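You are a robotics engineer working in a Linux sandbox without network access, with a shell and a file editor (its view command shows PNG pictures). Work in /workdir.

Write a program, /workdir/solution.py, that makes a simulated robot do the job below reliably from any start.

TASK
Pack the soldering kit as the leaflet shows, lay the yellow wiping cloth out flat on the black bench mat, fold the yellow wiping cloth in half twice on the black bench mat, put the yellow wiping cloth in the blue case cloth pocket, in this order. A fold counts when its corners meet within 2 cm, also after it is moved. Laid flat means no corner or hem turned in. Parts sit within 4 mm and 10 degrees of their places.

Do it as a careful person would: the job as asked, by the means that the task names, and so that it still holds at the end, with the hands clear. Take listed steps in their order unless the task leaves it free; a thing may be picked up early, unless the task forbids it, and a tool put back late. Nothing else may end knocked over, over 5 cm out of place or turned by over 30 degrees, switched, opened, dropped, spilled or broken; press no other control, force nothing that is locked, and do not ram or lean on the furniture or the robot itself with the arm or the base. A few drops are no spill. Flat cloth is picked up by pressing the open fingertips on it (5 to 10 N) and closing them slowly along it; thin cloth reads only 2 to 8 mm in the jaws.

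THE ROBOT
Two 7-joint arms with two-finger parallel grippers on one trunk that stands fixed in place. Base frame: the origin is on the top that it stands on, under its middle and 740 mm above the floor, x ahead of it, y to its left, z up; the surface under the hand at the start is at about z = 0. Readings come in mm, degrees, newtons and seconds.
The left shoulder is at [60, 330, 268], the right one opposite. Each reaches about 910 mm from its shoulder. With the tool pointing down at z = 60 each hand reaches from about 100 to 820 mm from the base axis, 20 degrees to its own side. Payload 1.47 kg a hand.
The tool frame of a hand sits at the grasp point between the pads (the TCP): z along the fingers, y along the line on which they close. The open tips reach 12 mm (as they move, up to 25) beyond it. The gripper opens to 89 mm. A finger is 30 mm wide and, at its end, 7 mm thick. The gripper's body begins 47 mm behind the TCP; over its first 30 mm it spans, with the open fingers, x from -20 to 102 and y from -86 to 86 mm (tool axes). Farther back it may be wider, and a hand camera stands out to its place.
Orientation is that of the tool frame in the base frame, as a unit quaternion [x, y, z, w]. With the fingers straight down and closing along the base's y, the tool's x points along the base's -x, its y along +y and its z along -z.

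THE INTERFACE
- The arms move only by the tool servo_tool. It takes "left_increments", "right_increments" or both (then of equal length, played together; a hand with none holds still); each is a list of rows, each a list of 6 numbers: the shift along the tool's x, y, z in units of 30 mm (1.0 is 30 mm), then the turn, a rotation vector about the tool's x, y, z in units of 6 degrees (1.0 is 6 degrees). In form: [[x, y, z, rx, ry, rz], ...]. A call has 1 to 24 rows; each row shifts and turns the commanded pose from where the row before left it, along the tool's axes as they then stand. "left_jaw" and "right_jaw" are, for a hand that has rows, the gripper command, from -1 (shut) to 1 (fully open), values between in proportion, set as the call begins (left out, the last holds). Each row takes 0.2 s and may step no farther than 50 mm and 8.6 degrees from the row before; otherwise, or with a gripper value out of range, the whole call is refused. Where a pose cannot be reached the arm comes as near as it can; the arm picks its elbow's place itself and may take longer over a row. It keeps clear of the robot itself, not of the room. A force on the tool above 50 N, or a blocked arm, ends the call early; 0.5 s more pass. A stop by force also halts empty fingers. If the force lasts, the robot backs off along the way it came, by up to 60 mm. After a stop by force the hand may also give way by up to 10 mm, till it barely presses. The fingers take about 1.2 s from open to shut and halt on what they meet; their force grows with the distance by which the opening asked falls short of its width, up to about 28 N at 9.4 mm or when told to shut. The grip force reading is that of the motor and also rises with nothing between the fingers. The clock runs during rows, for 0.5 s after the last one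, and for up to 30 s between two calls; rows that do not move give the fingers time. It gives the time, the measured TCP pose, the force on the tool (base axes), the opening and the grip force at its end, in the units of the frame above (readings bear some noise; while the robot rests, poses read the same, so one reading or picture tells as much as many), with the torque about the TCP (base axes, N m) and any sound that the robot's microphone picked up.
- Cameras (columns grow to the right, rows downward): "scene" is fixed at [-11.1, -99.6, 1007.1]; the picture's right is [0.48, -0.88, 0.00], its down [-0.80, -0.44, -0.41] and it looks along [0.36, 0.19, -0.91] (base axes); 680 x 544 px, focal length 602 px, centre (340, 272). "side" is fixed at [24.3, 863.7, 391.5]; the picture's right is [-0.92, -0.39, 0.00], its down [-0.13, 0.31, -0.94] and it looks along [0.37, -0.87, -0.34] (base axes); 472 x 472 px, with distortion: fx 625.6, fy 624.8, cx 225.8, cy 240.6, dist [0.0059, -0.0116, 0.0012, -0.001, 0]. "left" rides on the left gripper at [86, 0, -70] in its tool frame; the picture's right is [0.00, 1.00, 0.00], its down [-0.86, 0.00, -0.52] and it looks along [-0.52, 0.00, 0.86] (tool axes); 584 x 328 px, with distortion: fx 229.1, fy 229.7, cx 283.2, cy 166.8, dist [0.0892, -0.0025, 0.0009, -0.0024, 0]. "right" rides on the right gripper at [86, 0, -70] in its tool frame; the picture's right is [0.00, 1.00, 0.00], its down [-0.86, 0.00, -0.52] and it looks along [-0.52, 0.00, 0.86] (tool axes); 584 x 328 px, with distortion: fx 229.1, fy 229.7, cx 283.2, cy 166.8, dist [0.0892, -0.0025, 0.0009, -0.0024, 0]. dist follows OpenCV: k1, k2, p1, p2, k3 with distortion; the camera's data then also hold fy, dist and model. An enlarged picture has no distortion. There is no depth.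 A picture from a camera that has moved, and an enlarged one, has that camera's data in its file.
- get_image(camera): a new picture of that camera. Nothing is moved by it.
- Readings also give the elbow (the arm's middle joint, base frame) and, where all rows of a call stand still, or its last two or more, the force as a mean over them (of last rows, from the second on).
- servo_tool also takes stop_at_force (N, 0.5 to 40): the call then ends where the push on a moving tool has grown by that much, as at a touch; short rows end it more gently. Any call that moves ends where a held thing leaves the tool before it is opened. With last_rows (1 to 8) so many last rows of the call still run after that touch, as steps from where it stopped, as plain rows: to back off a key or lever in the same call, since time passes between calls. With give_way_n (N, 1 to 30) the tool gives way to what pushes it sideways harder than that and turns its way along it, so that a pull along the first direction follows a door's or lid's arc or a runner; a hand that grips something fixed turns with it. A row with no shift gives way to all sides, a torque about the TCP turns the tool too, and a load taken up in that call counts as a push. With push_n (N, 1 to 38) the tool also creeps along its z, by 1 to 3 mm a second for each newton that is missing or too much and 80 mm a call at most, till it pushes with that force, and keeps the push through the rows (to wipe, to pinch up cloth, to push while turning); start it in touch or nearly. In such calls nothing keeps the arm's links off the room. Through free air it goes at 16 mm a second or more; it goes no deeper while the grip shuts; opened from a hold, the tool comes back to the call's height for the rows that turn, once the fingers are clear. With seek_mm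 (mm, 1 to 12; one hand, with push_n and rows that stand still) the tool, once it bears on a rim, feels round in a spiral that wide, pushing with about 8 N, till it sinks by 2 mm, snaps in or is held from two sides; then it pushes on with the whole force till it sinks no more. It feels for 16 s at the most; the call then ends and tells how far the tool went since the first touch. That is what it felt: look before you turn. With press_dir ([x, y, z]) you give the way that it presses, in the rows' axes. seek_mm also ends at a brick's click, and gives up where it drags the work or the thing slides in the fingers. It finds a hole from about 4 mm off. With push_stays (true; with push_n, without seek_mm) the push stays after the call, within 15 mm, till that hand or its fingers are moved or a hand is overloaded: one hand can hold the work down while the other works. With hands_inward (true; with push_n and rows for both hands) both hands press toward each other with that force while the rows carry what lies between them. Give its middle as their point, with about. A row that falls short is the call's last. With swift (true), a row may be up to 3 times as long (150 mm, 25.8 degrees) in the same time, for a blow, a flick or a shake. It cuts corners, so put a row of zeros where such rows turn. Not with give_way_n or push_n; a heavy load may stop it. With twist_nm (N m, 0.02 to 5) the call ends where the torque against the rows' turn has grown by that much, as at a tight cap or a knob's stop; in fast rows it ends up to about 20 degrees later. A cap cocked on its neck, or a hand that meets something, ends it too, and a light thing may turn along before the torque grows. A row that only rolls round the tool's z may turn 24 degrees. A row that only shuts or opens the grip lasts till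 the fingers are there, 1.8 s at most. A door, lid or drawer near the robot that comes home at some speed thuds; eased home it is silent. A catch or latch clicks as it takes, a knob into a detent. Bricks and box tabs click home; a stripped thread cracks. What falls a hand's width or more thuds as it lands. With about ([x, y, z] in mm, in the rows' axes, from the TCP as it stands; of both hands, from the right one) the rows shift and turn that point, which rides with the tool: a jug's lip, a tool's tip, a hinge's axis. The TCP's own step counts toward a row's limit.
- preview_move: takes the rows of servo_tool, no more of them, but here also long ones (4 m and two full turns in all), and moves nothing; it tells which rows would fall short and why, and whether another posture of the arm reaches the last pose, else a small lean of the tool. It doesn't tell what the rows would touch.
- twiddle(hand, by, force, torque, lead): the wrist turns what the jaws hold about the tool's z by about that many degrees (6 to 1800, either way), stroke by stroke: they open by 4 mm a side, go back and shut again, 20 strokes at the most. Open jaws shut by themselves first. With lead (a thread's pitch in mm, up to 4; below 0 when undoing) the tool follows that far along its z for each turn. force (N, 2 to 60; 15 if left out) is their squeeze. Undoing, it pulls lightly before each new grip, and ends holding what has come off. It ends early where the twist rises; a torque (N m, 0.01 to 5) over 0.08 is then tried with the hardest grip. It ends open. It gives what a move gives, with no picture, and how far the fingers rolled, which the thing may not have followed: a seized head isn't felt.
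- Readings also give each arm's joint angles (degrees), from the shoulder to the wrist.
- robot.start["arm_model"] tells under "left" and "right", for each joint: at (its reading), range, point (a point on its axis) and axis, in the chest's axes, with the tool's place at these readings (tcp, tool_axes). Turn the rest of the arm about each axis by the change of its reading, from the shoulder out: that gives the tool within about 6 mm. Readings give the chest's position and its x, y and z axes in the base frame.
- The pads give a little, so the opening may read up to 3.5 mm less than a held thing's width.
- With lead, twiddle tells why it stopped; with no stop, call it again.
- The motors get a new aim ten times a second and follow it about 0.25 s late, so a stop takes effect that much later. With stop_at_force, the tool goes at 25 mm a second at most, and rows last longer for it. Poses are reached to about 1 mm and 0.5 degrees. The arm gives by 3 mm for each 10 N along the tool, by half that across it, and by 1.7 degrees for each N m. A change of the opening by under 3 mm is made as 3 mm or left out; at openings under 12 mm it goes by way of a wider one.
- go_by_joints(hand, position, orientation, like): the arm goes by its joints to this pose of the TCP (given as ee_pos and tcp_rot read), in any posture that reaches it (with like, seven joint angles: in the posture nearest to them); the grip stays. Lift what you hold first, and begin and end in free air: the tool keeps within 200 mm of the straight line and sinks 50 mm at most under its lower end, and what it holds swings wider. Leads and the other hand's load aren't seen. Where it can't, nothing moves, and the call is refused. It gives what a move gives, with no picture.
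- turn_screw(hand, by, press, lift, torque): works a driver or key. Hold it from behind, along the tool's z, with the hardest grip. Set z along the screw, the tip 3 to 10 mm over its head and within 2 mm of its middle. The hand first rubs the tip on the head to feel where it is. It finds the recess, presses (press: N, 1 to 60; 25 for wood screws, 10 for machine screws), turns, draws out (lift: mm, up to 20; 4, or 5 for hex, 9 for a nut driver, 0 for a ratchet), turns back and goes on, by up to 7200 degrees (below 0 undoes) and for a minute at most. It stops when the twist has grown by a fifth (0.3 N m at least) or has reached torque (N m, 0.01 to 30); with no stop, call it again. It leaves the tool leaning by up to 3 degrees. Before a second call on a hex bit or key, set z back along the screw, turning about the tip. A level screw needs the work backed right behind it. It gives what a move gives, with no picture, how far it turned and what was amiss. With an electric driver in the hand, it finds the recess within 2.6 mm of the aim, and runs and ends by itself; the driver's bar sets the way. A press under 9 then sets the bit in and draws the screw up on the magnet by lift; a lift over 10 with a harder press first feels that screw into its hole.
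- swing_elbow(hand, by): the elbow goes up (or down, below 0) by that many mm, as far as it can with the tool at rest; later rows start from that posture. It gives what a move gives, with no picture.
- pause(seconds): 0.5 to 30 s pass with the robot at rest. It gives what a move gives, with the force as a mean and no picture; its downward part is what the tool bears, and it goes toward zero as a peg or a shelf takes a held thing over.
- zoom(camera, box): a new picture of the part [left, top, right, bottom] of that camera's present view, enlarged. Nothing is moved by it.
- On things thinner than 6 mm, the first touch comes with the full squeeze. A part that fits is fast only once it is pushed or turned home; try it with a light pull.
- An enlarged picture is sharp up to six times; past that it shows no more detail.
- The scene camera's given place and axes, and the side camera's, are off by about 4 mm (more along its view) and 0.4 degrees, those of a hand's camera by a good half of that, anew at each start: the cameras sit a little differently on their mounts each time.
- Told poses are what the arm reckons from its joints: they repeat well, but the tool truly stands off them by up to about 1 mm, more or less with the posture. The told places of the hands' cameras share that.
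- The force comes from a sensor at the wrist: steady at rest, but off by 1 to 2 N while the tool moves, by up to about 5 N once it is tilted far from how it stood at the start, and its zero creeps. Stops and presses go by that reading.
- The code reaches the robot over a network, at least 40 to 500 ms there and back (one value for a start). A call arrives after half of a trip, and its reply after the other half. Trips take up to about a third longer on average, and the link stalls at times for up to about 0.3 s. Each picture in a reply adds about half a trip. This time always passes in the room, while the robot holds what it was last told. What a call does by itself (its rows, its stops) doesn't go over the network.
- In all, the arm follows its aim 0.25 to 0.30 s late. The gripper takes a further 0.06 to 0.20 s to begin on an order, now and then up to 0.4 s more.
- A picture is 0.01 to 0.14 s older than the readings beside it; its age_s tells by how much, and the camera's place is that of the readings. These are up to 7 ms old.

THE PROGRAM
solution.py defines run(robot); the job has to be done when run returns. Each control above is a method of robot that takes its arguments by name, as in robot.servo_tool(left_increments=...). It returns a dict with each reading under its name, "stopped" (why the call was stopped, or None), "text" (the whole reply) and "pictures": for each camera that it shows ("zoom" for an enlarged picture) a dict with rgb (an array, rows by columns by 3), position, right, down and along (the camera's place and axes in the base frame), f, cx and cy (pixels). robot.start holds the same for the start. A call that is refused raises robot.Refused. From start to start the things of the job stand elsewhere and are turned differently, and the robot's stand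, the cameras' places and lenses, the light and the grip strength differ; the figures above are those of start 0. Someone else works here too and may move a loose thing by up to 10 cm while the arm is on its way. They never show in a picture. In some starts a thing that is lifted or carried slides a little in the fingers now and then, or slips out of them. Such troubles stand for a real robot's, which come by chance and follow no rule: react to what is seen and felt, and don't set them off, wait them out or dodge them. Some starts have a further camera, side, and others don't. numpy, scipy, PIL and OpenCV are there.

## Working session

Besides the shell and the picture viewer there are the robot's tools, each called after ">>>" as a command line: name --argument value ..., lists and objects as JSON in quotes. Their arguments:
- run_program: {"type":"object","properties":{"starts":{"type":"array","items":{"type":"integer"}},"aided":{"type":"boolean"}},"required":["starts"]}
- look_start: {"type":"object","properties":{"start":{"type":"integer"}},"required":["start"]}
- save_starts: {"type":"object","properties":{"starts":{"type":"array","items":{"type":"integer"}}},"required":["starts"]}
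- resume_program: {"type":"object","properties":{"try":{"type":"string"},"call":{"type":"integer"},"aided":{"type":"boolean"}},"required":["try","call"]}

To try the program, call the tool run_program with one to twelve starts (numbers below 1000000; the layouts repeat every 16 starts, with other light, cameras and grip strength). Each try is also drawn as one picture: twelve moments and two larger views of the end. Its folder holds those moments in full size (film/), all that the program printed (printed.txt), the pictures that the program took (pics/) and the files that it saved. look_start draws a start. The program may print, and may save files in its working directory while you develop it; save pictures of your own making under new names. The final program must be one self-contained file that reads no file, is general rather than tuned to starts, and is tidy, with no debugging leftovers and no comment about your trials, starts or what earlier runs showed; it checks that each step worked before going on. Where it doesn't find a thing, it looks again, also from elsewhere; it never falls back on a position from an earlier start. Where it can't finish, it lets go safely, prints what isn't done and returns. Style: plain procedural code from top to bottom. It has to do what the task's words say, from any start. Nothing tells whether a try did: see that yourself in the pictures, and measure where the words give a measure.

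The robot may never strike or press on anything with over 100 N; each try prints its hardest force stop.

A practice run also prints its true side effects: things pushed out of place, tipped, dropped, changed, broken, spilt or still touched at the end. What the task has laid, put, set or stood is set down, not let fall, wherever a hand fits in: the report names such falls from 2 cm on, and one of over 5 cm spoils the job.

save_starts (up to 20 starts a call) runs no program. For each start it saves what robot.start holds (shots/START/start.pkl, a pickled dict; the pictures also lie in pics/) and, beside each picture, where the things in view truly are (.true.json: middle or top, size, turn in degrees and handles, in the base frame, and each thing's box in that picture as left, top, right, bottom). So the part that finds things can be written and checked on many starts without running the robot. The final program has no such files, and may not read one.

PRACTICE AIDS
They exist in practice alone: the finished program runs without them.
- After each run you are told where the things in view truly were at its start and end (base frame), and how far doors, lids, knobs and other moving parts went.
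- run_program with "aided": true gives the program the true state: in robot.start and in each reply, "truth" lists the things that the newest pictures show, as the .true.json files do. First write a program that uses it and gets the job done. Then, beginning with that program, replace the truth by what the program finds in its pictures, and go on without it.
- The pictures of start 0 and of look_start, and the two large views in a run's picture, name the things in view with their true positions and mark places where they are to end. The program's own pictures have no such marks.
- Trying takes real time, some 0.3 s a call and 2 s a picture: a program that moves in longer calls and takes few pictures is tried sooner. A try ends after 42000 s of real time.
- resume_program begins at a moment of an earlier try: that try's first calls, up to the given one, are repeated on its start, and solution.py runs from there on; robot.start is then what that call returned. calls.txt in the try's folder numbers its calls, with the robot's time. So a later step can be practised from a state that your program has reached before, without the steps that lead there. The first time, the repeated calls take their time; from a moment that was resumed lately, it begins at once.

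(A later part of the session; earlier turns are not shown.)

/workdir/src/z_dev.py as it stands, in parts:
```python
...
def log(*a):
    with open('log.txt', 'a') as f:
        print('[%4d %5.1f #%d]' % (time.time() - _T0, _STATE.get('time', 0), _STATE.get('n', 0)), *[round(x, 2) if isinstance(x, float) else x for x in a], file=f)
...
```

```bash
cd /workdir && for s in 4270 4394; do echo == $s; cut -c1-170 runs/060_start$s/log.txt | tail -n +2 | head -120 | tail -75; done
```

```text
== 4270
[ 588 183.7 #94]   lowered (0, 0) False [ 0.3  0.3  0.4 -0.  -0.   0.1]
[ 603 186.8 #97]   seated 0.65 [ 1.6  2.  18.1] 0.75054955
[ 607 186.8 #99] blue brush right 1.7 [368.6  -5.3  32.8  -0.6 -23.    0. ] [313.7 228.6  67.6 -90.   67.    0. ] [174, 174, 114]
[ 699 213.6 #107]   before grip False 0.69 [-0.   0.4  0. ]
[ 706 215.4 #109]   gripped 0.59 [ 0.  -1.3 -0.8] 21.9
[ 711 217.7 #110]   OFF stopped in row 7 (right hand): the held thing left the tool; the commanded pose is now the measured one [366.7  -4.6 168.8  -0.4 -22.8  -0.3] [366
[ 711 217.7 #110] LOST blue brush 10.8 [366.7  -4.6 168.8  -0.4 -22.8  -0.3]
[ 728 225.2 #114]   case 0.88 [-0.2  0.1  0.2]
[ 738 225.2 #117] blue brush right 6.5 [358.9   0.9  32.8  -3.  -23.    0. ] [313.7 228.6  67.6 -90.   67.    0. ] [174, 174, 114]
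[ 823 252.6 #124]   before grip False 0.64 [ 0.1 -0.   0. ]
[ 831 254.8 #126]   gripped 0.62 [ 0.  -1.7 -0.5] 22.5
[ 872 265.9 #131]   in hand 0.7529985 [1. 0. 0.] 0.7529985 [1. 0. 0.]
[ 874 265.9 #132]   case 0.93 [ 0.6  0.4 -0.4]
[ 885 272.0 #136]   lowered (0, 0) False [ 0.6 -0.2 -0.5  0.2  0.1 -0.1]
[ 892 274.8 #139]   seated 0.62 [ 1.4  0.9 19.3] 0.61932015
[ 894 274.8 #141] tape spool right 5.0 [261.9 -78.5  37.8 -15.   -0.    0. ] [251.7 257.4  39.8 -15.   -0.    0. ] [92, 92, 92, 68]
[ 924 290.7 #148]   before grip False 0.9 [0.  0.3 0. ]
[ 929 292.6 #150]   gripped 0.75 [ 0.3 -1.7  0. ] 40.5
[ 950 299.9 #155]   in hand 0.79176456 [0. 0. 0.] 0.79176456 [0. 0. 0.]
[ 952 299.9 #156]   case 0.85 [ 2.4 -1.7 -0.5]
[ 963 304.6 #160]   lowered (0, 0) False [ 0.   0.1 -0.  -0.1  0.2 -0.3]
[ 971 307.0 #163]   seated 0.76 [ 3.2 -1.9 19. ] 0.8704847
[ 989 315.8 #168] solder reel left 1.6 [298.1 134.7  43.1  15.   -0.    0. ] [251.7 326.3  45.1  15.   -0.    0. ] [97, 97, 97, 73]
[1014 328.6 #175]   before grip False 0.89 [-0.  -0.1  0. ]
[1019 330.4 #177]   gripped 0.85 [-0.8 -0.   0. ] 45.9
[1028 334.1 #179]   OFF stopped in row 5 (left hand): the held thing left the tool; the commanded pose is now the measured one [227.7 165.6  97.2  15.1  -0.4  -0.4] [204.
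[1028 334.1 #179] LOST solder reel 35.7 [227.7 165.6  97.2  15.1  -0.4  -0.4]
[1044 341.2 #183]   case 0.87 [-0.2  0.2  0.2]
[1047 341.2 #184] NO WAY solder reel 0
[1052 341.2 #186] solder reel left 3.7 [256.2 190.8  40.2  27.3  -0.    0. ] [350.9  30.3  40.2  30.   -0.    0. ] [90, 90, 54]
[1100 357.7 #193]   before grip True 0.53 [-0.2 -0.3  0. ]
[1105 359.1 #194]   not picked None 55.5
[1107 359.1 #196] olive box left 4.7 [214.5 148.6  40.6  -6.1  -0.    0. ] [335.9  30.3  40.6  15.   -0.    0. ] [91, 91, 55]
[1137 368.8 #203]   before grip False 1.0 [-0.3 -0.1  0. ]
[1143 370.4 #205]   gripped 0.86 [-0.1 -0.3  0. ] 31.5
[1180 380.9 #211] NO WAY solder reel 0
[1181 380.9 #213] solder reel left 9.7 [257.2 191.4  38.5  25.6  -0.   -1.7] [260.8 120.2  40.2  30.   -0.    0. ] [78, 78, 54]
[1206 392.4 #220]   before grip True 0.56 [ 0.1 -0.1  0. ]
[1209 393.8 #221]   not picked None 56.1
[1209 393.8 #221] NO WAY solder reel 0
[1211 393.8 #223] solder reel left 13.7 [256.9 191.2  38.5  25.4  -0.   -1.7] [260.8 120.2  40.2  30.   -0.    0. ] [78, 78, 54]
[1229 401.4 #228]   before grip True 0.43 [ 0.  -0.4  0. ]
[1235 402.9 #229]   not picked None 55.5
[1236 402.9 #229] NO WAY solder reel 0
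[1259 409.8 #234] solder reel right 12.4 [ 256.5  191.    40.2 -168.8   -0.    -0. ] [ 275.8  120.2   40.2 -105.    -0.    -0. ] [90, 90, 54]
[1315 429.5 #241]   rewinding right [-89.3, 90.8, 150.9, 103.1, -69.0, 148.5, -124.6]
[1328 434.4 #243]   case 0.86 [-0.2  0.1  0.2]
[1331 434.4 #244]   not picked None 55.5
[1331 434.4 #244] NO WAY solder reel 0
[1337 434.4 #246] solder reel left 13.8 [256.1 190.7  40.2 192.2  -0.   -0. ] [260.8 120.2  40.2 195.   -0.   -0. ] [90, 90, 54]
[1391 454.5 #254]   before grip False 0.39 [-4.2 -3.4  0. ]
[1398 456.1 #255]   not picked None 55.5
[1398 456.1 #255] NO WAY solder reel 0
[1402 456.1 #257] solder reel left 13.2 [258.3 192.8  39.6  96.7  -0.    0. ] [260.8 120.2  39.6 105.   -0.    0. ] [90, 90, 54]
[1427 464.0 #262]   not picked None 60.9
[1427 464.0 #262] NO WAY solder reel 0
[1455 473.3 #267] solder reel right 17.6 [252.  191.1  36.7 -83.1  -3.6   1. ] [ 275.8  120.2   39.6 -195.    -0.     0. ] [102, 102, 54]
[1480 482.4 #271]   not picked None 60.3
[1481 482.4 #271] NO WAY solder reel 0
[1488 482.4 #273] solder reel right 8.6 [ 252.7  187.2   36.3 -247.8    2.    -0. ] [ 275.8  120.2   39.6 -180.    -0.     0. ] [90, 90, 54]
[1507 497.2 #279]   not picked None 60.3
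[1508 497.2 #279] NO WAY solder reel 0
[1532 511.8 #283]   rewinding right [69.5, -76.7, -43.0, 106.7, -57.4, 127.8, -135.9]
[1539 513.4 #286] solder reel left 22.5 [253.9 192.2  37.7 187.    0.9   3.4] [290.8 120.2  40.2  75.   -0.    0. ] [90, 90, 54]
[1575 531.8 #294]   before grip True 0.54 [-0.6 -0.5  0. ]
[1579 533.4 #295]   not picked None 56.1
[1601 543.9 #301] solder reel right 17.9 [ 252.9  188.5   36.2 -247.2  -19.5    0. ] [ 272.5  107.7   25.8 -105.    67.     0. ] [76, 76, 40]
[1625 557.0 #306]   not picked None 60.3
[1625 557.0 #306] NO WAY solder reel 0
[1629 557.0 #308] solder reel right 23.4 [254.  192.5  37.7  21.8  -0.   -3.5] [290.8 120.2  40.2 -90.   -0.   -0. ] [78, 78, 54]
[1670 579.0 #317]   before grip True 0.57 [-0.1  0.2 -0. ]
[1673 580.5 #318]   not picked None 55.5
[1676 580.5 #320] solder reel right 16.9 [ 256.6  186.1   36.4 -247.7  -19.5    0. ] [ 272.5  107.7   25.8 -105.    67.     0. ] [76, 76, 40]
[1701 595.2 #326]   not picked None 60.3
[1701 595.2 #326] NOT DONE the solder reel is not packed
== 4394
[ 937 299.9 #156] tape spool right 5.0 [147.   45.9  37.8 -15.   -0.    0. ] [253.  257.2  39.8  -0.3  -0.    0. ] [80, 80, 68]
[ 965 314.2 #163]   before grip False 0.71 [ 0.4 -0.2  0. ]
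[ 971 315.9 #165]   gripped 0.64 [0.4 1.2 0. ] 40.3
[ 985 320.7 #169]   in hand 0.74587154 [-0.5  0.   0. ] 0.8203401 [ 0.5 -2.  -5. ]
[ 986 320.7 #170]   case 0.97 [-0.5  1.8  0.2]
[ 996 323.9 #173]   rim (0, 0) [ 0.  -0.1 -3.  -0.  -0.2 -0.1] [-0.5, 0.4, 0.2] [-0.08, -0.04, 0.0]
[1007 327.3 #176]   rim (1.6, 0) [ 0.1  0.  -1.6 -0.  -0.2 -0.1] [-0.3, -0.1, 0.3] [-0.01, -0.02, 0.0]
[1022 331.7 #180]   lowered (-1.6, 0) False [-0.9  0.2 -0.5 -0.  -0.2 -0.1]
[1029 333.8 #183]   seated 0.77 [-0.5  1.8 19.5] 0.8711386
[1055 342.2 #188] solder reel left 1.6 [289.9 145.8  43.1  15.   -0.    0. ] [253.3 326.1  45.1  14.7  -0.    0. ] [97, 97, 97, 73]
[1092 354.3 #195]   before grip False 0.78 [-0.6 -0.   0. ]
[1097 356.0 #197]   gripped 0.71 [-0.8  0.4  0. ] 45.2
[1117 361.1 #200]   OFF stopped in row 7 (left hand): the held thing left the tool; the commanded pose is now the measured one [248.1 310.   97.4  14.6   0.2  -0.7] [253.
[1117 361.1 #200] LOST solder reel 35.6 [248.1 310.   97.4  14.6   0.2  -0.7]
[1134 366.6 #204]   case 0.78 [-0.1 -0.2  0.3]
[1201 391.9 #217]   rewinding right [17.2, -31.1, -44.3, 112.0, -21.3, 91.1, -173.0]
[1256 408.1 #226]    cannot right [[199, 272, 113, -12, -18, 0], [199, 272, 53, -12, -18, 0]] right hand would fall short: row 4, 5 (row 4: the arm would meet the other a
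[1258 408.1 #227]    cannot right [[201, 272, 113, -12, -10, 0], [201, 272, 53, -12, -10, 0]] right hand would fall short: row 3, 4 (row 3: the arm would meet the other a
[1259 408.1 #228]    cannot left [[199, 272, 113, -12, -18, 0], [199, 272, 53, -12, -18, 0]] left hand would fall short: row 3, 4 (row 3: the arm would meet the robot's b
[1261 408.1 #229]    cannot left [[201, 272, 113, -12, -10, 0], [201, 272, 53, -12, -10, 0]] left hand would fall short: row 3, 4 (row 3: the arm would meet the robot's b
[1261 408.1 #229] NO WAY solder reel 27
[1263 408.1 #230]    cannot right [[202, 272, 114, -12, 4, 0], [202, 272, 54, -12, 4, 0]] right hand would fall short: row 3, 4 (row 3: the arm would meet the other arm; 
[1265 408.1 #232] solder reel right 1.3 [ 202.5  272.2   54.8 -102.6   -0.    -4.6] [336.6  89.9  40.2 -90.   -0.   -0. ] [91, 91, 91, 54]
[1315 427.5 #240]   case 0.84 [-0.1 -0.3  0.4]
[1360 441.6 #247]   rewinding left [13.3, -28.5, -42.5, 111.8, -18.7, 90.5, -175.6]
[1403 454.7 #254]   rewinding right [13.2, -29.6, -42.2, 112.6, -19.4, 90.2, -175.0]
[1441 466.3 #260]   not picked None 55.6
[1446 466.3 #262] olive box left 0.0 [181.5 161.1  40.6  68.2  -0.    0. ] [291.5  75.1  40.6  75.   -0.    0. ] [55, 55, 55]
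[1473 478.9 #269]   before grip False 1.0 [-0.1 -0.2  0. ]
[1477 480.6 #271]   gripped 0.74 [0.4 0.2 0. ] 31.7
[1484 483.5 #273]   OFF stopped in row 7 (left hand): the held thing left the tool; the commanded pose is now the measured one [285.5  78.6  55.   74.2   0.3   0.2] [291.
[1484 483.5 #273] LOST olive box 20.3 [285.5  78.6  55.   74.2   0.3   0.2]
[1497 490.0 #277]   case 0.82 [-0.1 -0.3  0.4]
[1582 532.7 #298]    cannot right [[199, 272, 113, -12, -18, 0], [199, 272, 53, -12, -18, 0]] right hand would fall short: row 4, 5 (row 4: the arm would meet the other a
[1583 532.7 #299]    cannot right [[201, 272, 113, -12, -10, 0], [201, 272, 53, -12, -10, 0]] right hand would fall short: row 3, 4 (row 3: the arm would meet the other a
[1584 532.7 #300]    cannot left [[199, 272, 113, -12, -18, 0], [199, 272, 53, -12, -18, 0]] left hand would fall short: row 3, 4 (row 3: the arm would meet the robot's b
[1585 532.7 #301]    cannot left [[201, 272, 113, -12, -10, 0], [201, 272, 53, -12, -10, 0]] left hand would fall short: row 3, 4 (row 3: the arm would meet the robot's b
[1585 532.7 #301] NO WAY solder reel 22
[1587 532.7 #302]    cannot right [[202, 272, 114, -12, 4, 0], [202, 272, 54, -12, 4, 0]] right hand would fall short: row 3, 4 (row 3: the arm would meet the other arm; 
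[1588 532.7 #304] solder reel right 5.3 [ 202.4  272.    54.8 -102.7   -0.    -4.6] [366.5  74.7  40.2 -90.   -0.   -0. ] [91, 91, 91, 54]
[1620 552.0 #311]   rewinding right [12.9, -29.2, -42.2, 112.8, -18.9, 89.8, -175.4]
[1623 553.2 #313]   case 0.84 [-0.1 -0.3  0.5]
[1652 567.4 #320]   rewinding left [15.4, -30.9, -43.6, 112.6, -20.5, 90.8, -173.7]
[1698 590.9 #332]   not picked None 55.6
[1710 596.3 #335]    cannot right [[199, 272, 113, -12, -18, 0], [199, 272, 53, -12, -18, 0]] right hand would fall short: row 4, 5 (row 4: the arm would meet the other a
[1712 596.3 #336]    cannot right [[201, 272, 113, -12, -10, 0], [201, 272, 53, -12, -10, 0]] right hand would fall short: row 3, 4 (row 3: the arm would meet the other a
[1713 596.3 #337]    cannot left [[199, 272, 113, -12, -18, 0], [199, 272, 53, -12, -18, 0]] left hand would fall short: row 3, 4 (row 3: the arm would meet the robot's b
[1714 596.3 #338]    cannot left [[201, 272, 113, -12, -10, 0], [201, 272, 53, -12, -10, 0]] left hand would fall short: row 3, 4 (row 3: the arm would meet the robot's b
[1714 596.3 #338] NO WAY solder reel 22
[1716 596.3 #339]    cannot right [[202, 271, 114, -12, 4, 0], [202, 271, 54, -12, 4, 0]] right hand would fall short: row 3, 4 (row 3: the arm would meet the other arm; 
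[1717 596.3 #340]    cannot right [[202, 271, 114, -27, 4, -1], [202, 271, 54, -27, 4, -1]] right hand would fall short: row 3, 4 (row 3: the arm would meet the other arm
[1719 596.3 #342] solder reel right 9.3 [ 202.5  271.9   54.8 -102.6   -0.    -4.6] [366.5  74.7  40.2 -90.   -0.   -0. ] [91, 91, 91, 54]
[1758 616.2 #349]   rewinding right [13.6, -28.4, -42.3, 111.6, -18.8, 90.2, -175.3]
[1761 617.4 #351]   case 0.82 [-0.1 -0.4  0.4]
[1855 653.4 #369]   not picked None 55.6
[1871 658.8 #372]    cannot right [[199, 272, 113, -12, -18, 0], [199, 272, 53, -12, -18, 0]] right hand would fall short: row 4, 5 (row 4: the arm would meet the other a
[1873 658.8 #373]    cannot right [[202, 272, 113, -12, -10, 0], [202, 272, 53, -12, -10, 0]] right hand would fall short: row 3, 4 (row 3: the arm would meet the other a
[1874 658.8 #374]    cannot left [[199, 272, 113, -12, -18, 0], [199, 272, 53, -12, -18, 0]] left hand would fall short: row 3, 4 (row 3: the arm would meet the robot's b
[1875 658.8 #375]    cannot left [[202, 272, 113, -12, -10, 0], [202, 272, 53, -12, -10, 0]] left hand would fall short: row 3, 4 (row 3: the arm would meet the robot's b
[1875 658.8 #375] NO WAY solder reel 22
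[1878 658.8 #376]    cannot right [[202, 272, 114, -12, 4, 0], [202, 272, 54, -12, 4, 0]] right hand would fall short: row 3, 4 (row 3: the arm would meet the other arm; 
[1880 658.8 #377]    cannot right [[202, 272, 114, -27, 4, -1], [202, 272, 54, -27, 4, -1]] right hand would fall short: row 3, 4 (row 3: the arm would meet the other arm
[1882 658.8 #378]    cannot right [[202, 272, 114, 2, 4, 1], [202, 272, 54, 2, 4, 1]] right hand would fall short: row 3, 4 (row 3: the arm would meet the other arm; shor
[1883 658.8 #379]    cannot right [[202, 272, 114, 2, 4, 1], [202, 272, 54, 2, 4, 1]] right hand would fall short: row 4, 5 (row 4: the arm would meet the other arm; shor
[1885 658.8 #380]    cannot right [[202, 272, 114, 2, 4, 1], [202, 272, 54, 2, 4, 1]] right hand would fall short: row 4, 5 (row 4: the arm would meet the other arm; shor
[1886 658.8 #382] solder reel right 13.3 [ 202.5  272.2   54.8 -102.6   -0.    -4.6] [366.5  74.7  40.2 -90.   -0.   -0. ] [91, 91, 91, 54]
[1936 679.3 #389]   rewinding right [12.1, -28.8, -41.4, 112.0, -18.5, 90.5, -175.5]
[1941 680.5 #391]   case 0.84 [-0.1 -0.3  0.5]
[1977 694.3 #398]   rewinding left [15.4, -30.6, -43.4, 112.6, -20.4, 90.4, -173.8]
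[2037 717.8 #410]   not picked None 55.6
[2051 723.1 #413]    cannot right [[199, 272, 113, -12, -18, 0], [199, 272, 53, -12, -18, 0]] right hand would fall short: row 4, 5 (row 4: the arm would meet the other a
[2052 723.1 #414]    cannot right [[201, 272, 113, -12, -10, 0], [201, 272, 53, -12, -10, 0]] right hand would fall short: row 3, 4 (row 3: the arm would meet the other a
[2054 723.1 #415]    cannot left [[199, 272, 113, -12, -18, 0], [199, 272, 53, -12, -18, 0]] left hand would fall short: row 3, 4 (row 3: the arm would meet the robot's b
[2055 723.1 #416]    cannot left [[201, 272, 113, -12, -10, 0], [201, 272, 53, -12, -10, 0]] left hand would fall short: row 3, 4 (row 3: the arm would meet the robot's b
[2055 723.1 #416] NO WAY solder reel 22
```

```bash
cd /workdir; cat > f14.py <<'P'
# stow shift against the inner finger's distance from the bottom hem
import sys,glob,re,numpy as np
def T(l): return np.array(eval(l.split('T ',1)[1].rsplit(' ',1)[0]))
rows=[]
for run in sys.argv[1:]:
  for d in sorted(glob.glob('runs/%s_start*'%run)):
    L=open(d+'/log.txt').read().split('\n'); v=eval(L[0].split(' V ')[1])
    F=[k for k,l in enumerate(L) if 'FOLDED' in l]
    if len(F)<2: continue
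    c=T(L[F[1]-1]); rim=np.array(eval(re.search(r'cloth (\[\[.*?\]\])',L[F[1]-1]).group(1)))
    e=T([l for l in L if '] cloth ' in l][-1]); n=int(re.search(r'#(\d+)',L[F[1]]).group(1))
    ref=None
    for l in open(d+'/spy.txt'):
        m=re.match(r'#(\d+) servo',l)
        if m and int(m.group(1))>n and 'left_jaw' in l:
            p=re.search(r'left_ee_pos: \[([^\]]*)\]',l); o=float(re.search(r'left_opening: ([\d.]+)',l).group(1)); p=eval(p.group(1))
            if p[2]<40 and o>20: ref=p[1]-o/2; break
    dy={3:100,8:100,5:-150,11:-200,15:-100}.get(int(d[-4:])%16,0)
    o=[re.search(r'\(([\d.]+)',l).group(1) for l in L[F[1]:] if 'pinched' in l or ' shut' in l]
    s=(e-e[1])-(c-c[1])
    rows.append((ref-dy-(c[1][1]+c[2][1])/2,d[-4:],v['reach4'],v.get('off4',0),v.get('push4',8),ref-dy-(c[0][1]+c[3][1])/2,s,o))
for r in sorted(rows,key=lambda r:r[0]):
    print('%5.1f %s r%d off%3d p%2d top %5.1f'%r[:6],'A %3d %3d  C %3d %3d  D %3d %3d'%(*r[6][0][:2],*r[6][2][:2],*r[6][3][:2]),*r[7])
P
python3 f14.py 058 059 060
cat > f15.py <<'P'
# flat, hang and doubled truth: f15.py RUNS
import sys,glob,re,numpy as np
def T(l): return np.array(eval(l.split('T ',1)[1].rsplit(' ',1)[0]))
f=lambda c:' '.join('%4d %4d %2d,'%tuple(p) for p in c)
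for run in sys.argv[1:]:
  for d in sorted(glob.glob('runs/%s_start*'%run)):
    L=open(d+'/log.txt').read().split('\n')
    F=[k for k,l in enumerate(L) if 'FOLDED' in l]
    if not F: continue
    cl=[l for l in L[:F[0]] if '] cloth ' in l]; flat,one=T(cl[-2]),T(cl[-1]); h=T([l for l in L if ' hang T' in l][-1])
    print(d[-4:],f(flat),'| hang z',*h[:,2],'| A-D %3d %3d B-C %3d %3d'%(*(one[0]-one[3])[:2],*(one[1]-one[2])[:2]),'stop'*any('STOP' in l for l in L))
P
python3 f15.py 059 060
```

```text
 74.2 4221 r50 off  0 p14 top 147.7 A   6   2  C   1  -2  D  27  15 10.4 9.9
 92.5 4354 r66 off  0 p 8 top 100.5 A   2  -4  C  -2   0  D  -1  -1 6.7 6.7
 96.6 4291 r66 off-12 p 8 top  97.6 A   5   6  C   0   3  D  -1   4 7.1 6.0
 99.7 4252 r58 off  0 p 8 top 107.7 A  27  28  C  20  25  D  25  29 11.2 10.9
102.5 4287 r58 off-12 p 8 top 105.5 A   3   8  C  -3   0  D  -3   6 10.8 10.3
102.8 4374 r58 off-12 p 8 top 108.8 A  18  28  C  11  18  D  14  23 11.2 11.2
104.8 4049 r50 off  0 p 8 top 113.3 A   0   0  C  -2  -1  D  -1   2 6.5 6.1
107.4 4413 r50 off-12 p 8 top 114.4 A  11  14  C   3  12  D   4  13 9.9 6.7
107.6 4320 r50 off  0 p 8 top 113.1 A   0   5  C  -2   1  D   2   5 10.8 10.5
107.7 4151 r50 off  0 p 8 top 120.7 A  17  10  C   1   4  D   6   7 7.7 6.0
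108.1 4341 r58 off  0 p 8 top 114.6 A  27  24  C  21  19  D  25  24 11.6 11.2
110.4 4117 r50 off  0 p14 top 111.4 A   2   4  C  -3   0  D  -6  -2 10.8 10.0
112.9 4315 r50 off-12 p 8 top 125.9 A   9   7  C  -2   0  D   2   6 9.5 8.2
113.7 4232 r50 off  0 p 8 top 119.2 A   5   6  C  -1   6  D   1   5 7.5 6.5
114.3 3928 r43 off  0 p 8 top 120.8 A   7  16  C   2   8  D  -1  18 4.0 3.5
117.0 4083 r36 off 18 p 8 top 135.1 A  19  19  C   2   5  D   6   7 6.4 4.8
117.3 4186 r36 off 18 p 8 top 129.3 A   8   9  C   7  13  D  11   2 11.2 11.2
120.2 3998 r43 off  0 p 8 top 122.2 A  17  25  C  13  25  D  12  25 5.8 4.7
121.2 3861 r43 off  0 p 8 top 122.2 A  10   4  C  -5  -1  D  -6   4 10.4 4.0
121.8 3956 r43 off  0 p 8 top 121.3 A  11  10  C  -4  -1  D   1  15 10.1 4.3
121.8 4000 r36 off  0 p 8 top 130.8 A  15   8  C  -4  -2  D  -2   7 11.3 10.3
123.5 4066 r36 off  0 p14 top 133.4 A  10  19  C  -1   3  D   3  13 12.0 11.5
123.5 4169 r36 off  0 p14 top 131.1 A  15  16  C   0   1  D  11  15 11.9 11.6
125.8 3900 r43 off  0 p 8 top 119.3 A  12   5  C  -3   4  D   5  19 4.9 4.6
126.2 4018 r43 off  0 p 8 top 120.8 A  14  11  C  -1   3  D   5  15 4.8 4.3
126.9 3875 r36 off  0 p 8 top 130.4 A   9  21  C  -3   3  D   4  23 5.9 4.8
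128.8 3937 r36 off  0 p 8 top 121.8 A  13   4  C  -1   3  D   6  11 4.4 3.9
129.6 3851 r36 off  0 p 8 top 126.6 A   6   8  C  -2   0  D   1  12 3.8 3.8
133.1 4203 r28 off 18 p 8 top 140.6 A  15  13  C   0   4  D   2   3 6.5 3.5
133.8 4032 r28 off  0 p 8 top 135.8 A   4   9  C  -2  -1  D  -8   5 3.8 3.2
134.3 3978 r36 off  0 p 8 top 129.3 A   3   4  C  -3  -1  D  -5   9 7.3 4.1
135.8 4100 r28 off 18 p 8 top 141.8 A  12  18  C  -3  -2  D   2   3 10.8 10.0
136.5 3919 r36 off  0 p 8 top 116.5 A  15  23  C  -2  -2  D   0  14 6.8 3.5
136.6 4134 r28 off  0 p 8 top 146.1 A   1   5  C  -3   2  D  -6   3 5.3 3.1
4032 -137  168  3, -136 -165  3,  138 -167  3,  139  167  3, | hang z 14 10 13 15 | A-D  -5   3 B-C  -2   5 
4049 -138  166  6, -136 -166  3,  142 -168  3,  138  164  4, | hang z 13 12 14 13 | A-D  -2   3 B-C  -3   5 stop
4066 -138  168  6, -136 -153  3,  138 -167  4,  138  166  3, | hang z 18 10 13 17 | A-D   2   4 B-C  -2   9 stop
4083 -137  166  6, -136 -158  3,  138 -168  3,  139  165  5, | hang z 14 9 12 17 | A-D   0   6 B-C  -2   6 stop
4100 -137  161  5, -135 -170  3,  142 -169  3,  138  164  6, | hang z 13 10 12 14 | A-D   0   5 B-C  -3   5 
4117 -143  152  8, -137 -181  3,  140 -170  3,  129  162  3, | hang z 15 12 13 15 | A-D  -1   2 B-C  -4   2 stop
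4134 -138  162 10, -134 -168  3,  143 -170  3,  138  162  4, | hang z 15 10 12 16 | A-D  -1   7 B-C  -3   7 stop
4151 -138  166  6, -130 -161  3,  147 -158  6,  137  174 11, | hang z 13 10 12 15 | A-D  -3  22 B-C  -4   6 
4169 -136  167  7, -136 -164  3,  141 -167  3,  139  167  7, | hang z 15 10 13 15 | A-D  -2   5 B-C  -2   5 
4186 -140  164  6, -135 -158  3,  142 -167  3,  137  166  4, | hang z 15 12 13 17 | A-D   0   4 B-C  -2   8 
4203 -136  165  5, -137 -158  3,  139 -169  4,  141  165  3, | hang z 14 11 13 16 | A-D   1   5 B-C  -6   7 stop
4221 -137  168  7, -136 -163  3,  137 -168  3,  138  166  7, | hang z 14 11 14 15 | A-D  -7   2 B-C  -2   6 
4232 -137  162  7, -134 -161  3,  140 -169  3,  138  163  3, | hang z 15 12 13 16 | A-D   2   5 B-C  -4   7 
4252 -129  161  7, -132 -169  3,  145 -171  3,  144  161  3, | hang z 16 10 12 19 | A-D  -4   7 B-C  -2   5 
4287 -143  147  9, -132 -186  3,  145 -170  3,  130  159  3, | hang z 15 10 14 13 | A-D  -1   3 B-C  -4   2 
4291 -136  162  7, -135 -162  3,  142 -172  3,  141  163  3, | hang z 22 10 12 21 | A-D  -1   5 B-C  -2   8 stop
4315 -142  152  9, -134 -181  3,  141 -170  3,  133  161  3, | hang z 12 10 13 13 | A-D  -1   2 B-C  -9   2 
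4320 -137  166  4, -137 -156  3,  136 -167  3,  140  164  5, | hang z 22 10 14 16 | A-D   6   5 B-C  -3   7 
4341 -143  152 12, -133 -183  3,  141 -172  3,  132  160  3, | hang z 14 10 13 15 | A-D  -1   4 B-C  -5   2 
4354 -139  162  4, -136 -162  3,  137 -169  3,  137  163  5, | hang z 14 10 13 16 | A-D   5   6 B-C  -3   7 
4374 -137  161  8, -134 -164  3,  141 -169  3,  139  164  4, | hang z 14 13 13 16 | A-D   1   4 B-C  -9   5 
4413 -137  164  4, -136 -159  3,  142 -170  3,  139  165  4, | hang z 32 9 12 21 | A-D -12  11 B-C  -2  12 
```

```bash
cd /workdir && cat src/f_pack.py
```

```text
# ---------------------------------------------------------------- taking a part from one place to another

HOVER = 60
GRIP_MARGIN = 14
RELEASE_MARGIN = 7


def grips(name, lying, tips):
    """The ways to hold a part down to a height on it: the tool's pose in the part's frame, the width and a cost."""
    x, y, _ = PARTS[name]['size']
    if lying:
        choices = [(0, tilt, y, abs(tilt - 67) / 5) for tilt in (67, 75)]
    elif is_round(name):
        choices = [(0, tilt, x, abs(tilt) / 4) for tilt in (0, 12, 28)]
    else:
        choices = [(90, tilt, x, abs(tilt) / 10) for tilt in (0, 20, -20)] + [(0, tilt, y, 5) for tilt in (0, 25)]
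    return [(grip_at(name, yaw, tilt, width, tips - 2 * bool(tilt and not lying)), width, cost)
            for yaw, tilt, width, cost in choices]


def grip_at(name, yaw, tilt, width, tips):
    tip, sine, cosine = tip_reach(width), math.sin(math.radians(abs(tilt))), math.cos(math.radians(tilt))
    back = (tip - 9) * sine
    if tilt > 45:
        back = max(back, tip * sine + FINGER_HALF * cosine - (PARTS[name]['size'][0] / 2 - 2))
    height = tips + tip * cosine + FINGER_HALF * sine
    return pose_of((*(turn('z', yaw) @ [back * np.sign(tilt), 0, height]), yaw, tilt, 0))


def top_grips(name):
    """The ways to hold a lying part from straight above, across it or by its ends."""
    _, y, z = PARTS[name]['size']
    heights = (45, 17) if is_brush(name) else (z / 2,)
    return [(frame((0, 0, height), turn('x', spin + skew)) @ grip_at(name, 0, 90, width, -FINGER_HALF), width,
             abs(skew) / 2 + (heights[0] - height) / 10) for height in heights
            for spin, width in ((0, y), (180, y), (90, z), (270, z)) for skew in (0, 15, -15) if width < 80]


def alike(name, pose):
    """The poses in which an upright part looks the same."""
    spins = [0] if is_lying(pose) else range(0, 360, 15 if is_round(name) else 180)
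    return [pose @ frame(rotation=turn('z', spin)) for spin in spins]


def with_part(name, grip, width):
    """The hand's boxes and one around the part that it holds."""
    points = apply(np.linalg.inv(grip), hull_of(name))
    return np.concatenate([hand_boxes(width), [[points.min(0), points.max(0)]]])


def arm_cost(hand, goal):
    """How awkward a stance is for the arm."""
    yaw, radius = SIDE[hand] * goal[3], np.linalg.norm(wrist_way(hand, goal))
    if not -25 < yaw < 250:
        return math.inf
    return max(0, 10 - yaw) / 15 + max(0, yaw - 110) / 60 + max(0, radius - 640) / 12 + max(0, 190 - radius) / 25


def roomy(poses, grip, width, points):
    """Those of a part's poses that leave room for the hand, each with a cost for how little."""
    boxes = hand_boxes(min(width, FULL_OPENING))
    rooms = [min(gap(frame((0, 0, lift)) @ pose @ grip, boxes, points) for lift in (8, 35)) for pose in poses]
    return [(pose, 12 * max(0, 1 - room / 12) ** 2) for pose, room in zip(poses, rooms) if room > 1.5]


def plan_transfer(job, name, targets, holds, rim, limit):
    """Chooses a hand, a hold and routes that take a part to one of the targets, over a rim of some height."""
    part = levelled(name, job['parts'][name])
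    points = obstacles(job, but=name)
    options = []
    for grip, width, grip_cost in holds:
        starts = roomy(alike(name, part), grip, width + GRIP_MARGIN, points)
        ends = roomy(targets, grip, width + RELEASE_MARGIN, points[points[:, 2] > rim])
        for hand, (start, start_cost), (target, end_cost) in itertools.product(HANDS, starts, ends):
            pick, place = stance_of(start @ grip, hand), stance_of(target @ grip, hand)
            cost = (grip_cost + start_cost + end_cost + arm_cost(hand, pick) + arm_cost(hand, place)
                    + abs(pick[3] - place[3]) / 150 + (stance(job, hand)[2] > 350)
                    + 4 * sum(np.abs(pick - failed).max() < 20 for failed in job['failed picks']))
            if place[4] > 45:
                cost += 4 * (1 + pose_of(place)[1, 2] * SIDE[hand])
            options.append(dict(cost=cost, hand=hand, grip=grip, width=width, pick=pick, place=place, target=target,
                                rise=rim - apply(target, hull_of(name))[:, 2].min() + 14))
    options = sorted((plan for plan in options if plan['cost'] < limit), key=lambda plan: plan['cost'])
    for hand in dict.fromkeys(plan['hand'] for plan in options):
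        park(job, [other(hand)])
        plan = first_workable(job, name, [plan for plan in options if plan['hand'] == hand])
        if plan:
            log(name, hand, round(plan['cost'], 1), plan['pick'], plan['place'], [round(way[2]) for way in plan['carry']])
            return plan
    log('NO WAY', name, len(options))
    return None


def first_workable(job, name, options):
    """The first of one hand's options that its arm can carry out, with its routes."""
    approaches, beyond = {}, set()
    vias = apply(job['case'], [(x, -CASE_HALF[1] - 45, 0) for x in (-140, 60)])[:, :2]
    for plan in options:
        hand, pick, place = plan['hand'], plan['pick'], plan['place']
        start, end = [tuple(np.round(each)) for each in (pick, place)]
        if end in beyond or len(beyond) + len(approaches) > 12:
            continue
        if start not in approaches:
            boxes = hand_boxes(min(plan['width'] + GRIP_MARGIN, FULL_OPENING))
            ways = routes(hand, stance(job, hand), pick + HOVER * UP, boxes, obstacles(job))
            approaches[start] = first_in_reach(job, hand, ways, after=[pick])
        if approaches[start]:
            boxes = with_part(name, plan['grip'], plan['width'])
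            ways = routes(hand, pick, place + plan['rise'] * UP, boxes, obstacles(job, but=name), vias)
            carry = first_in_reach(job, hand, ways, [*approaches[start], pick], [place])
            if carry:
                return {**plan, 'approach': approaches[start], 'carry': carry}
            beyond.add(end)
    return None


def close_view(job, hand, name, pose):
    size = np.array(PARTS[name]['size'])
    return take(job, hand, block_around(pose, size[:2] / 2 + 14, size[2]))


def holds(job, plan):
    return -8 < opening(job, plan['hand']) - plan['width'] < 3


def pick_up(job, name, plan):
    """Goes to the part, looks at it once more and grips it. Returns whether it is held."""
    hand, width = plan['hand'], plan['width']
    spread = min(width + GRIP_MARGIN, FULL_OPENING)
    set_jaws(job, [hand], spread)
    if not go_along(job, hand, plan['approach']):
        return False
    view = take(job, hand)
    if not track(job, view, name):
        survey_parts(job, loose(job))
        return False
    for each in loose(job):
        if each != name:
            track(job, view, each, least=.65)
    part = min(alike(name, levelled(name, job['parts'][name])),
               key=lambda pose: np.abs(pose @ plan['grip'] - pose_of(plan['pick']))[:3, :3].sum())
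    pick = stance_of(part @ plan['grip'], hand)
    room = gap(pose_of(pick + 8 * UP), hand_boxes(spread), obstacles(job, but=name))
    if np.abs(pick - plan['pick']).max() > 15 or room < .5 or not go_along(job, hand, [pick + (HOVER - 5) * UP]):
        return False
    stopped = move(job, {hand: pick}, stop_at_force=6)
    there, sure = refit(close_view(job, hand, name, part), name, part, 5)
    log('  before grip', bool(stopped), sure, (there - part)[:3, 3])
    if not stopped and arrived(job, {hand: pick}) and sure > .2 and np.linalg.norm((there - part)[:3, 3]) < 4:
        set_jaws(job, [hand], width - 11)
        if holds(job, plan):
            part[:2, 3] = (tool(job, hand) @ np.linalg.inv(plan['grip']))[:2, 3]
            fitted, sure = refit(close_view(job, hand, name, part), name, part, 2.5)
            log('  gripped', sure, np.linalg.inv(part)[:3] @ fitted[:, 3], opening(job, hand))
            plan['rest'] = fitted if sure > .3 else part
            plan['grip'] = np.linalg.inv(plan['rest']) @ tool(job, hand)
            return True
        set_jaws(job, [hand], spread)
    move(job, {hand: pick + HOVER * UP})
    return False


def fetch(job, name, plan):
    """Picks a part up and carries it over its target. Returns whether it is held there."""
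    hand = plan['hand']
    if not pick_up(job, name, plan):
        log('  not picked', job['reading']['stopped'], opening(job, hand))
        job['failed picks'].append(plan['pick'])
        return False
    lifted = stance(job, hand)
    lifted[2] = plan['carry'][0][2]
    if go_along(job, hand, [lifted, *plan['carry'][1:]], 150) and holds(job, plan):
        return True
    give_up(job, name, plan)
    return False


def let_go(job, hands):
    """Lowers whatever these hands still hold till it rests, and opens them."""
    for hand in hands:
        if opening(job, hand) > 1.2 and job['reading'][hand + '_grasp_force'] > 8:
            here = stance(job, hand)
            move(job, {hand: here + (25 - here[2]) * UP}, stop_at_force=4)
            set_jaws(job, [hand], opening(job, hand) + GRIP_MARGIN)
            lift_off(job, [hand])


def give_up(job, name, plan):
    """Sets a part back where it was taken from or else down where it is, and looks where one that has fallen lies."""
    hand = plan['hand']
    log('LOST', name, opening(job, hand), stance(job, hand))
    job['failed picks'].append(plan['pick'])
    if holds(job, plan):
        above = stance_of(plan['rest'] @ plan['grip'], hand) + 25 * UP
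        boxes = with_part(name, plan['grip'], plan['width'])
        way = first_in_reach(job, hand, routes(hand, stance(job, hand), above, boxes, obstacles(job, but=name)))
        if way and go_along(job, hand, way, 150):
            return set_down(job, name, plan, plan['rest'])
    let_go(job, [hand])
    job['dropped'].add(name)
    survey_parts(job, loose(job))


def creep(job, hand, goal, force):
    """Goes slowly to a stance, till the hand meets something."""
    here = stance(job, hand)
    count = math.ceil(np.linalg.norm((goal - here)[:3]) / 2 + .01)
    return follow(job, {hand: np.linspace(here, goal, count + 1)[1:]}, stop_at_force=force)


def set_down(job, name, plan, pose):
    hand = plan['hand']
    creep(job, hand, stance_of(pose @ plan['grip'], hand) - 6 * UP, 4)
    let_part_go(job, name, plan, pose)


def let_part_go(job, name, plan, pose):
    """Opens the fingers a little and draws them off a part that rests in this pose."""
    hand = plan['hand']
    set_jaws(job, [hand], plan['width'] + RELEASE_MARGIN)
    job['parts'][name] = pose
    here = stance(job, hand)
    if here[4] > 45:
        away = np.r_[-45 * tool(job, hand)[:3, 2], 0, 0, 0]
    else:
        away = (apply(pose, hull_of(name))[:, 2].max() + 15 - here[2] + tip_reach(plan['width'])) * UP
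    move(job, {hand: here + away}, 100)


def free_poses(job, name, rotations):
    """The poses of a part on the mat, in these rotations, that keep it farthest from other things."""
    spots = apply(job['mat'], lattice(range(-60, 61, 15), range(-90, 121, 15), [MAT_TOP]))
    poses = np.array([frame(spot) @ resting(name, rotation) for spot in spots for rotation in rotations])
    axes = poses[:, None, :2, 3] + np.linspace(0, PARTS[name]['size'][2], 5)[:, None] * poses[:, None, :2, 2]
    rooms = KDTree(obstacles(job, but=name)[:, :2]).query(axes)[0].min(1)
    return [poses[best] for best in np.argsort(-rooms)[:24] if rooms[best] > rooms.max() - 10]


def shift(job, name):
    """Moves a part to a free place on the mat. Returns whether there is a way.

    One that has tipped over is stood up there, or else laid down so that the hand has room for that.
    """
    lying, ways = is_lying(job['parts'][name]), []
    if not is_brush(name):
        tips = max(PARTS[name]['size'][2] / 2 - 20, 1) if lying else PARTS[name]['tips']
        ways.append((grips(name, lying, tips), [turn('z', each) for each in range(0, 360, 15)]))
    if lying:
        ways.append((top_grips(name), [turn('ZY', (each, 90)) for each in (120, 150, 180)]))
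    for choices, rotations in ways:
        targets = [levelled(name, pose) for pose in free_poses(job, name, rotations)]
        plan = plan_transfer(job, name, targets, choices, MAT_TOP, math.inf)
        if plan:
            if fetch(job, name, plan):
                set_down(job, name, plan, plan['target'])
            return True
    return False


# ---------------------------------------------------------------- packing the kit

# For each try at a recess: which of the grips that the picture allows to go by, and the offsets to feel at.
PROBES = ((0, [(0, 0), (1.6, 0), (-1.6, 0)]), (1, [(0, 0), (0, 1.5), (0, -1.5)]), (0, [(0, 0), (3.2, 0), (-3.2, 0)]))


def measure_in_hand(job, name, plan):
    """The tool's pose in the held part's frame if the part has stayed put, and if it has slid; the likelier first."""
    hand, grip = plan['hand'], plan['grip']
    expected = tool(job, hand) @ np.linalg.inv(grip)
    view = close_view(job, hand, name, expected)
    across = unit(grip[:3, 1] * [1, 1, 0])
    pads = frame(apply(grip, (0, 0, 8)), np.column_stack([np.cross(across, [0, 0, 1]), across, [0, 0, 1]]))
    sideways, highest = (np.arange(-6, 6.1), 7) if is_brush(name) else ([-.5, 0, .5], 2)
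    slides = lattice(sideways, [-.6, 0, .6], np.arange(-11, highest + .1), [0], np.arange(-8, 8.1), [0])
    poses = expected @ pads @ nudge(slides) @ np.linalg.inv(pads)
    matches, sizes = outline_match(view, name, expected, poses), np.abs(slides) @ [1.5, 0, .5, 0, 1, 0]
    merits = matches - .03 * np.sqrt(sizes + 1)
    stayed, slid = np.where(sizes < 1.6, merits, -1).argmax(), merits.argmax()
    log('  in hand', matches[stayed], slides[stayed][[0, 2, 4]], matches[slid], slides[slid][[0, 2, 4]])
    order = [slid, stayed] if matches[slid] > matches[stayed] + .075 else [stayed, slid]
    return np.linalg.inv(poses[order]) @ tool(job, hand)


def lower_in(job, hand, goal, depth, offsets):
    """Feels for the recess at these offsets from a stance that lies depth below its rim, and goes in."""
    for offset in offsets:
        aim = goal + np.r_[turn('z', goal[3])[:2, :2] @ offset, 0, 0, 0, 0]
        if move(job, {hand: aim + (depth + 5) * UP}, 60) or not arrived(job, {hand: aim + (depth + 5) * UP}):
            return False
        if not creep(job, hand, aim + max(depth - 6, 0) * UP, 3):
            stopped = move(job, {hand: aim}, stop_at_force=7)
            log('  lowered', offset, bool(stopped), stance(job, hand) - aim)
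            if stance(job, hand)[2] < aim[2] + depth / 4:
                return True
        log('  rim', offset, stance(job, hand) - aim - depth * UP, job['reading'][hand + '_force'], job['reading'][hand + '_ft_torque'])
        move(job, {hand: np.r_[stance(job, hand)[:2], aim[2] + depth + 5, aim[3:]]}, 60)
    return False


def put_in(job, name, plan):
    """Lines the held part up with its recess, lowers it and lets go. Returns whether it went in."""
    hand = plan['hand']
    target = np.linalg.inv(plan['case']) @ plan['target']
    for choice, offsets in PROBES:
        grip = measure_in_hand(job, name, plan)[choice]
        job['parts'][name] = tool(job, hand) @ np.linalg.inv(grip)
        case = track_case(job, take(job, hand), hand)
        case = job['case'] if case is None else case
        goal = stance_of(case @ target @ grip, hand)
        tips = apply(pose_of(goal), box_corners(hand_boxes(plan['width'] + RELEASE_MARGIN)[[0, 3]]))[..., 2].min()
        short = max(0, foam_top(name) + case[2, 3] + 3 - tips)
        above = np.r_[goal[:2], stance(job, hand)[2], goal[3:]]
        if hindrance(job, hand, [above, goal + short * UP]):
            job['reading'] = job['robot'].swing_elbow(hand=hand, by=-70)
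            log('  swung', job['reading'][hand + '_elbow'])
        went_in = lower_in(job, hand, goal + short * UP, foam_top(name) - CASE_FLOOR - short, offsets)
        if not holds(job, plan):
            break
        if went_in:
            let_part_go(job, name, plan, seat(name, job['case']))
            return True
        move(job, {hand: above})
    return False


def sits(job, view, name):
    """Whether a view shows the part in its recess."""
    target = seat(name, job['case'])
    pose, _, support = snap([view], part_edges(name), target, (2, 2, 2, 2, 2, 0), 3.5)
    log('  seated', support, np.linalg.inv(target)[:3] @ pose @ [0, 0, 20, 1], likeness(view, name, pose[None])[0])
    return support > .2 and np.linalg.norm(apply(pose, (0, 0, 20)) - apply(target, (0, 0, 20))) < 8


def is_packed(job, name, hand):
    """Looks at a part that was let go in its recess, if need be a second time from above."""
    if sits(job, take(job, hand), name):
        return True
    park(job)
    return sits(job, take(job, 'scene', block_around(job['parts'][name], (60, 60), 120)), name)


def neighbours(job, name):
    """The loose parts that are close enough to a part to be in the hand's way, the nearest first."""
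    own = KDTree(apply(job['parts'][name], surface(name)))
    gaps = {each: own.query(apply(job['parts'][each], surface(each)))[0].min()
            for each in loose(job) if each != name and each in job['parts']}
    return [each for each in sorted(gaps, key=gaps.get) if gaps[each] < 80]


def pack_part(job, name):
    job['failed picks'], shifted = [], []
    for attempt in range(14):
        if name not in job['parts'] and survey_parts(job, [name]):
            continue
        lying, plan = is_lying(job['parts'][name]), None
        if lying == is_brush(name):
            targets = alike(name, seat(name, job['case']))
            plan = plan_transfer(job, name, targets, grips(name, lying, PARTS[name]['tips']), foam_top(name), 15 + attempt)
        if plan is None:
            movable = sorted((name, *neighbours(job, name)), key=shifted.count)
            shifted.append(next((each for each in movable if shift(job, each)), None))
            if shifted[-1] is None:
                survey_parts(job, loose(job))
            continue
        plan['case'] = job['case']
        if not fetch(job, name, plan):
            continue
        if not put_in(job, name, plan):
            give_up(job, name, plan)
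            survey_parts(job, [name])
        elif is_packed(job, name, plan['hand']):
            job['packed'].append(name)
            return
        else:
            job['dropped'].add(name)
            del job['parts'][name]
    raise Unfinished(f'the {name} is not packed')


def pack_kit(job):
    survey_case(job)
    log('case', job['case'][:3, 3], heading(job['case']), [m[:3, 3] for m in job['mounts'].values()])
    log('missing', survey_parts(job, list(PARTS)))
    for name in PARTS:
        pack_part(job, name)
```

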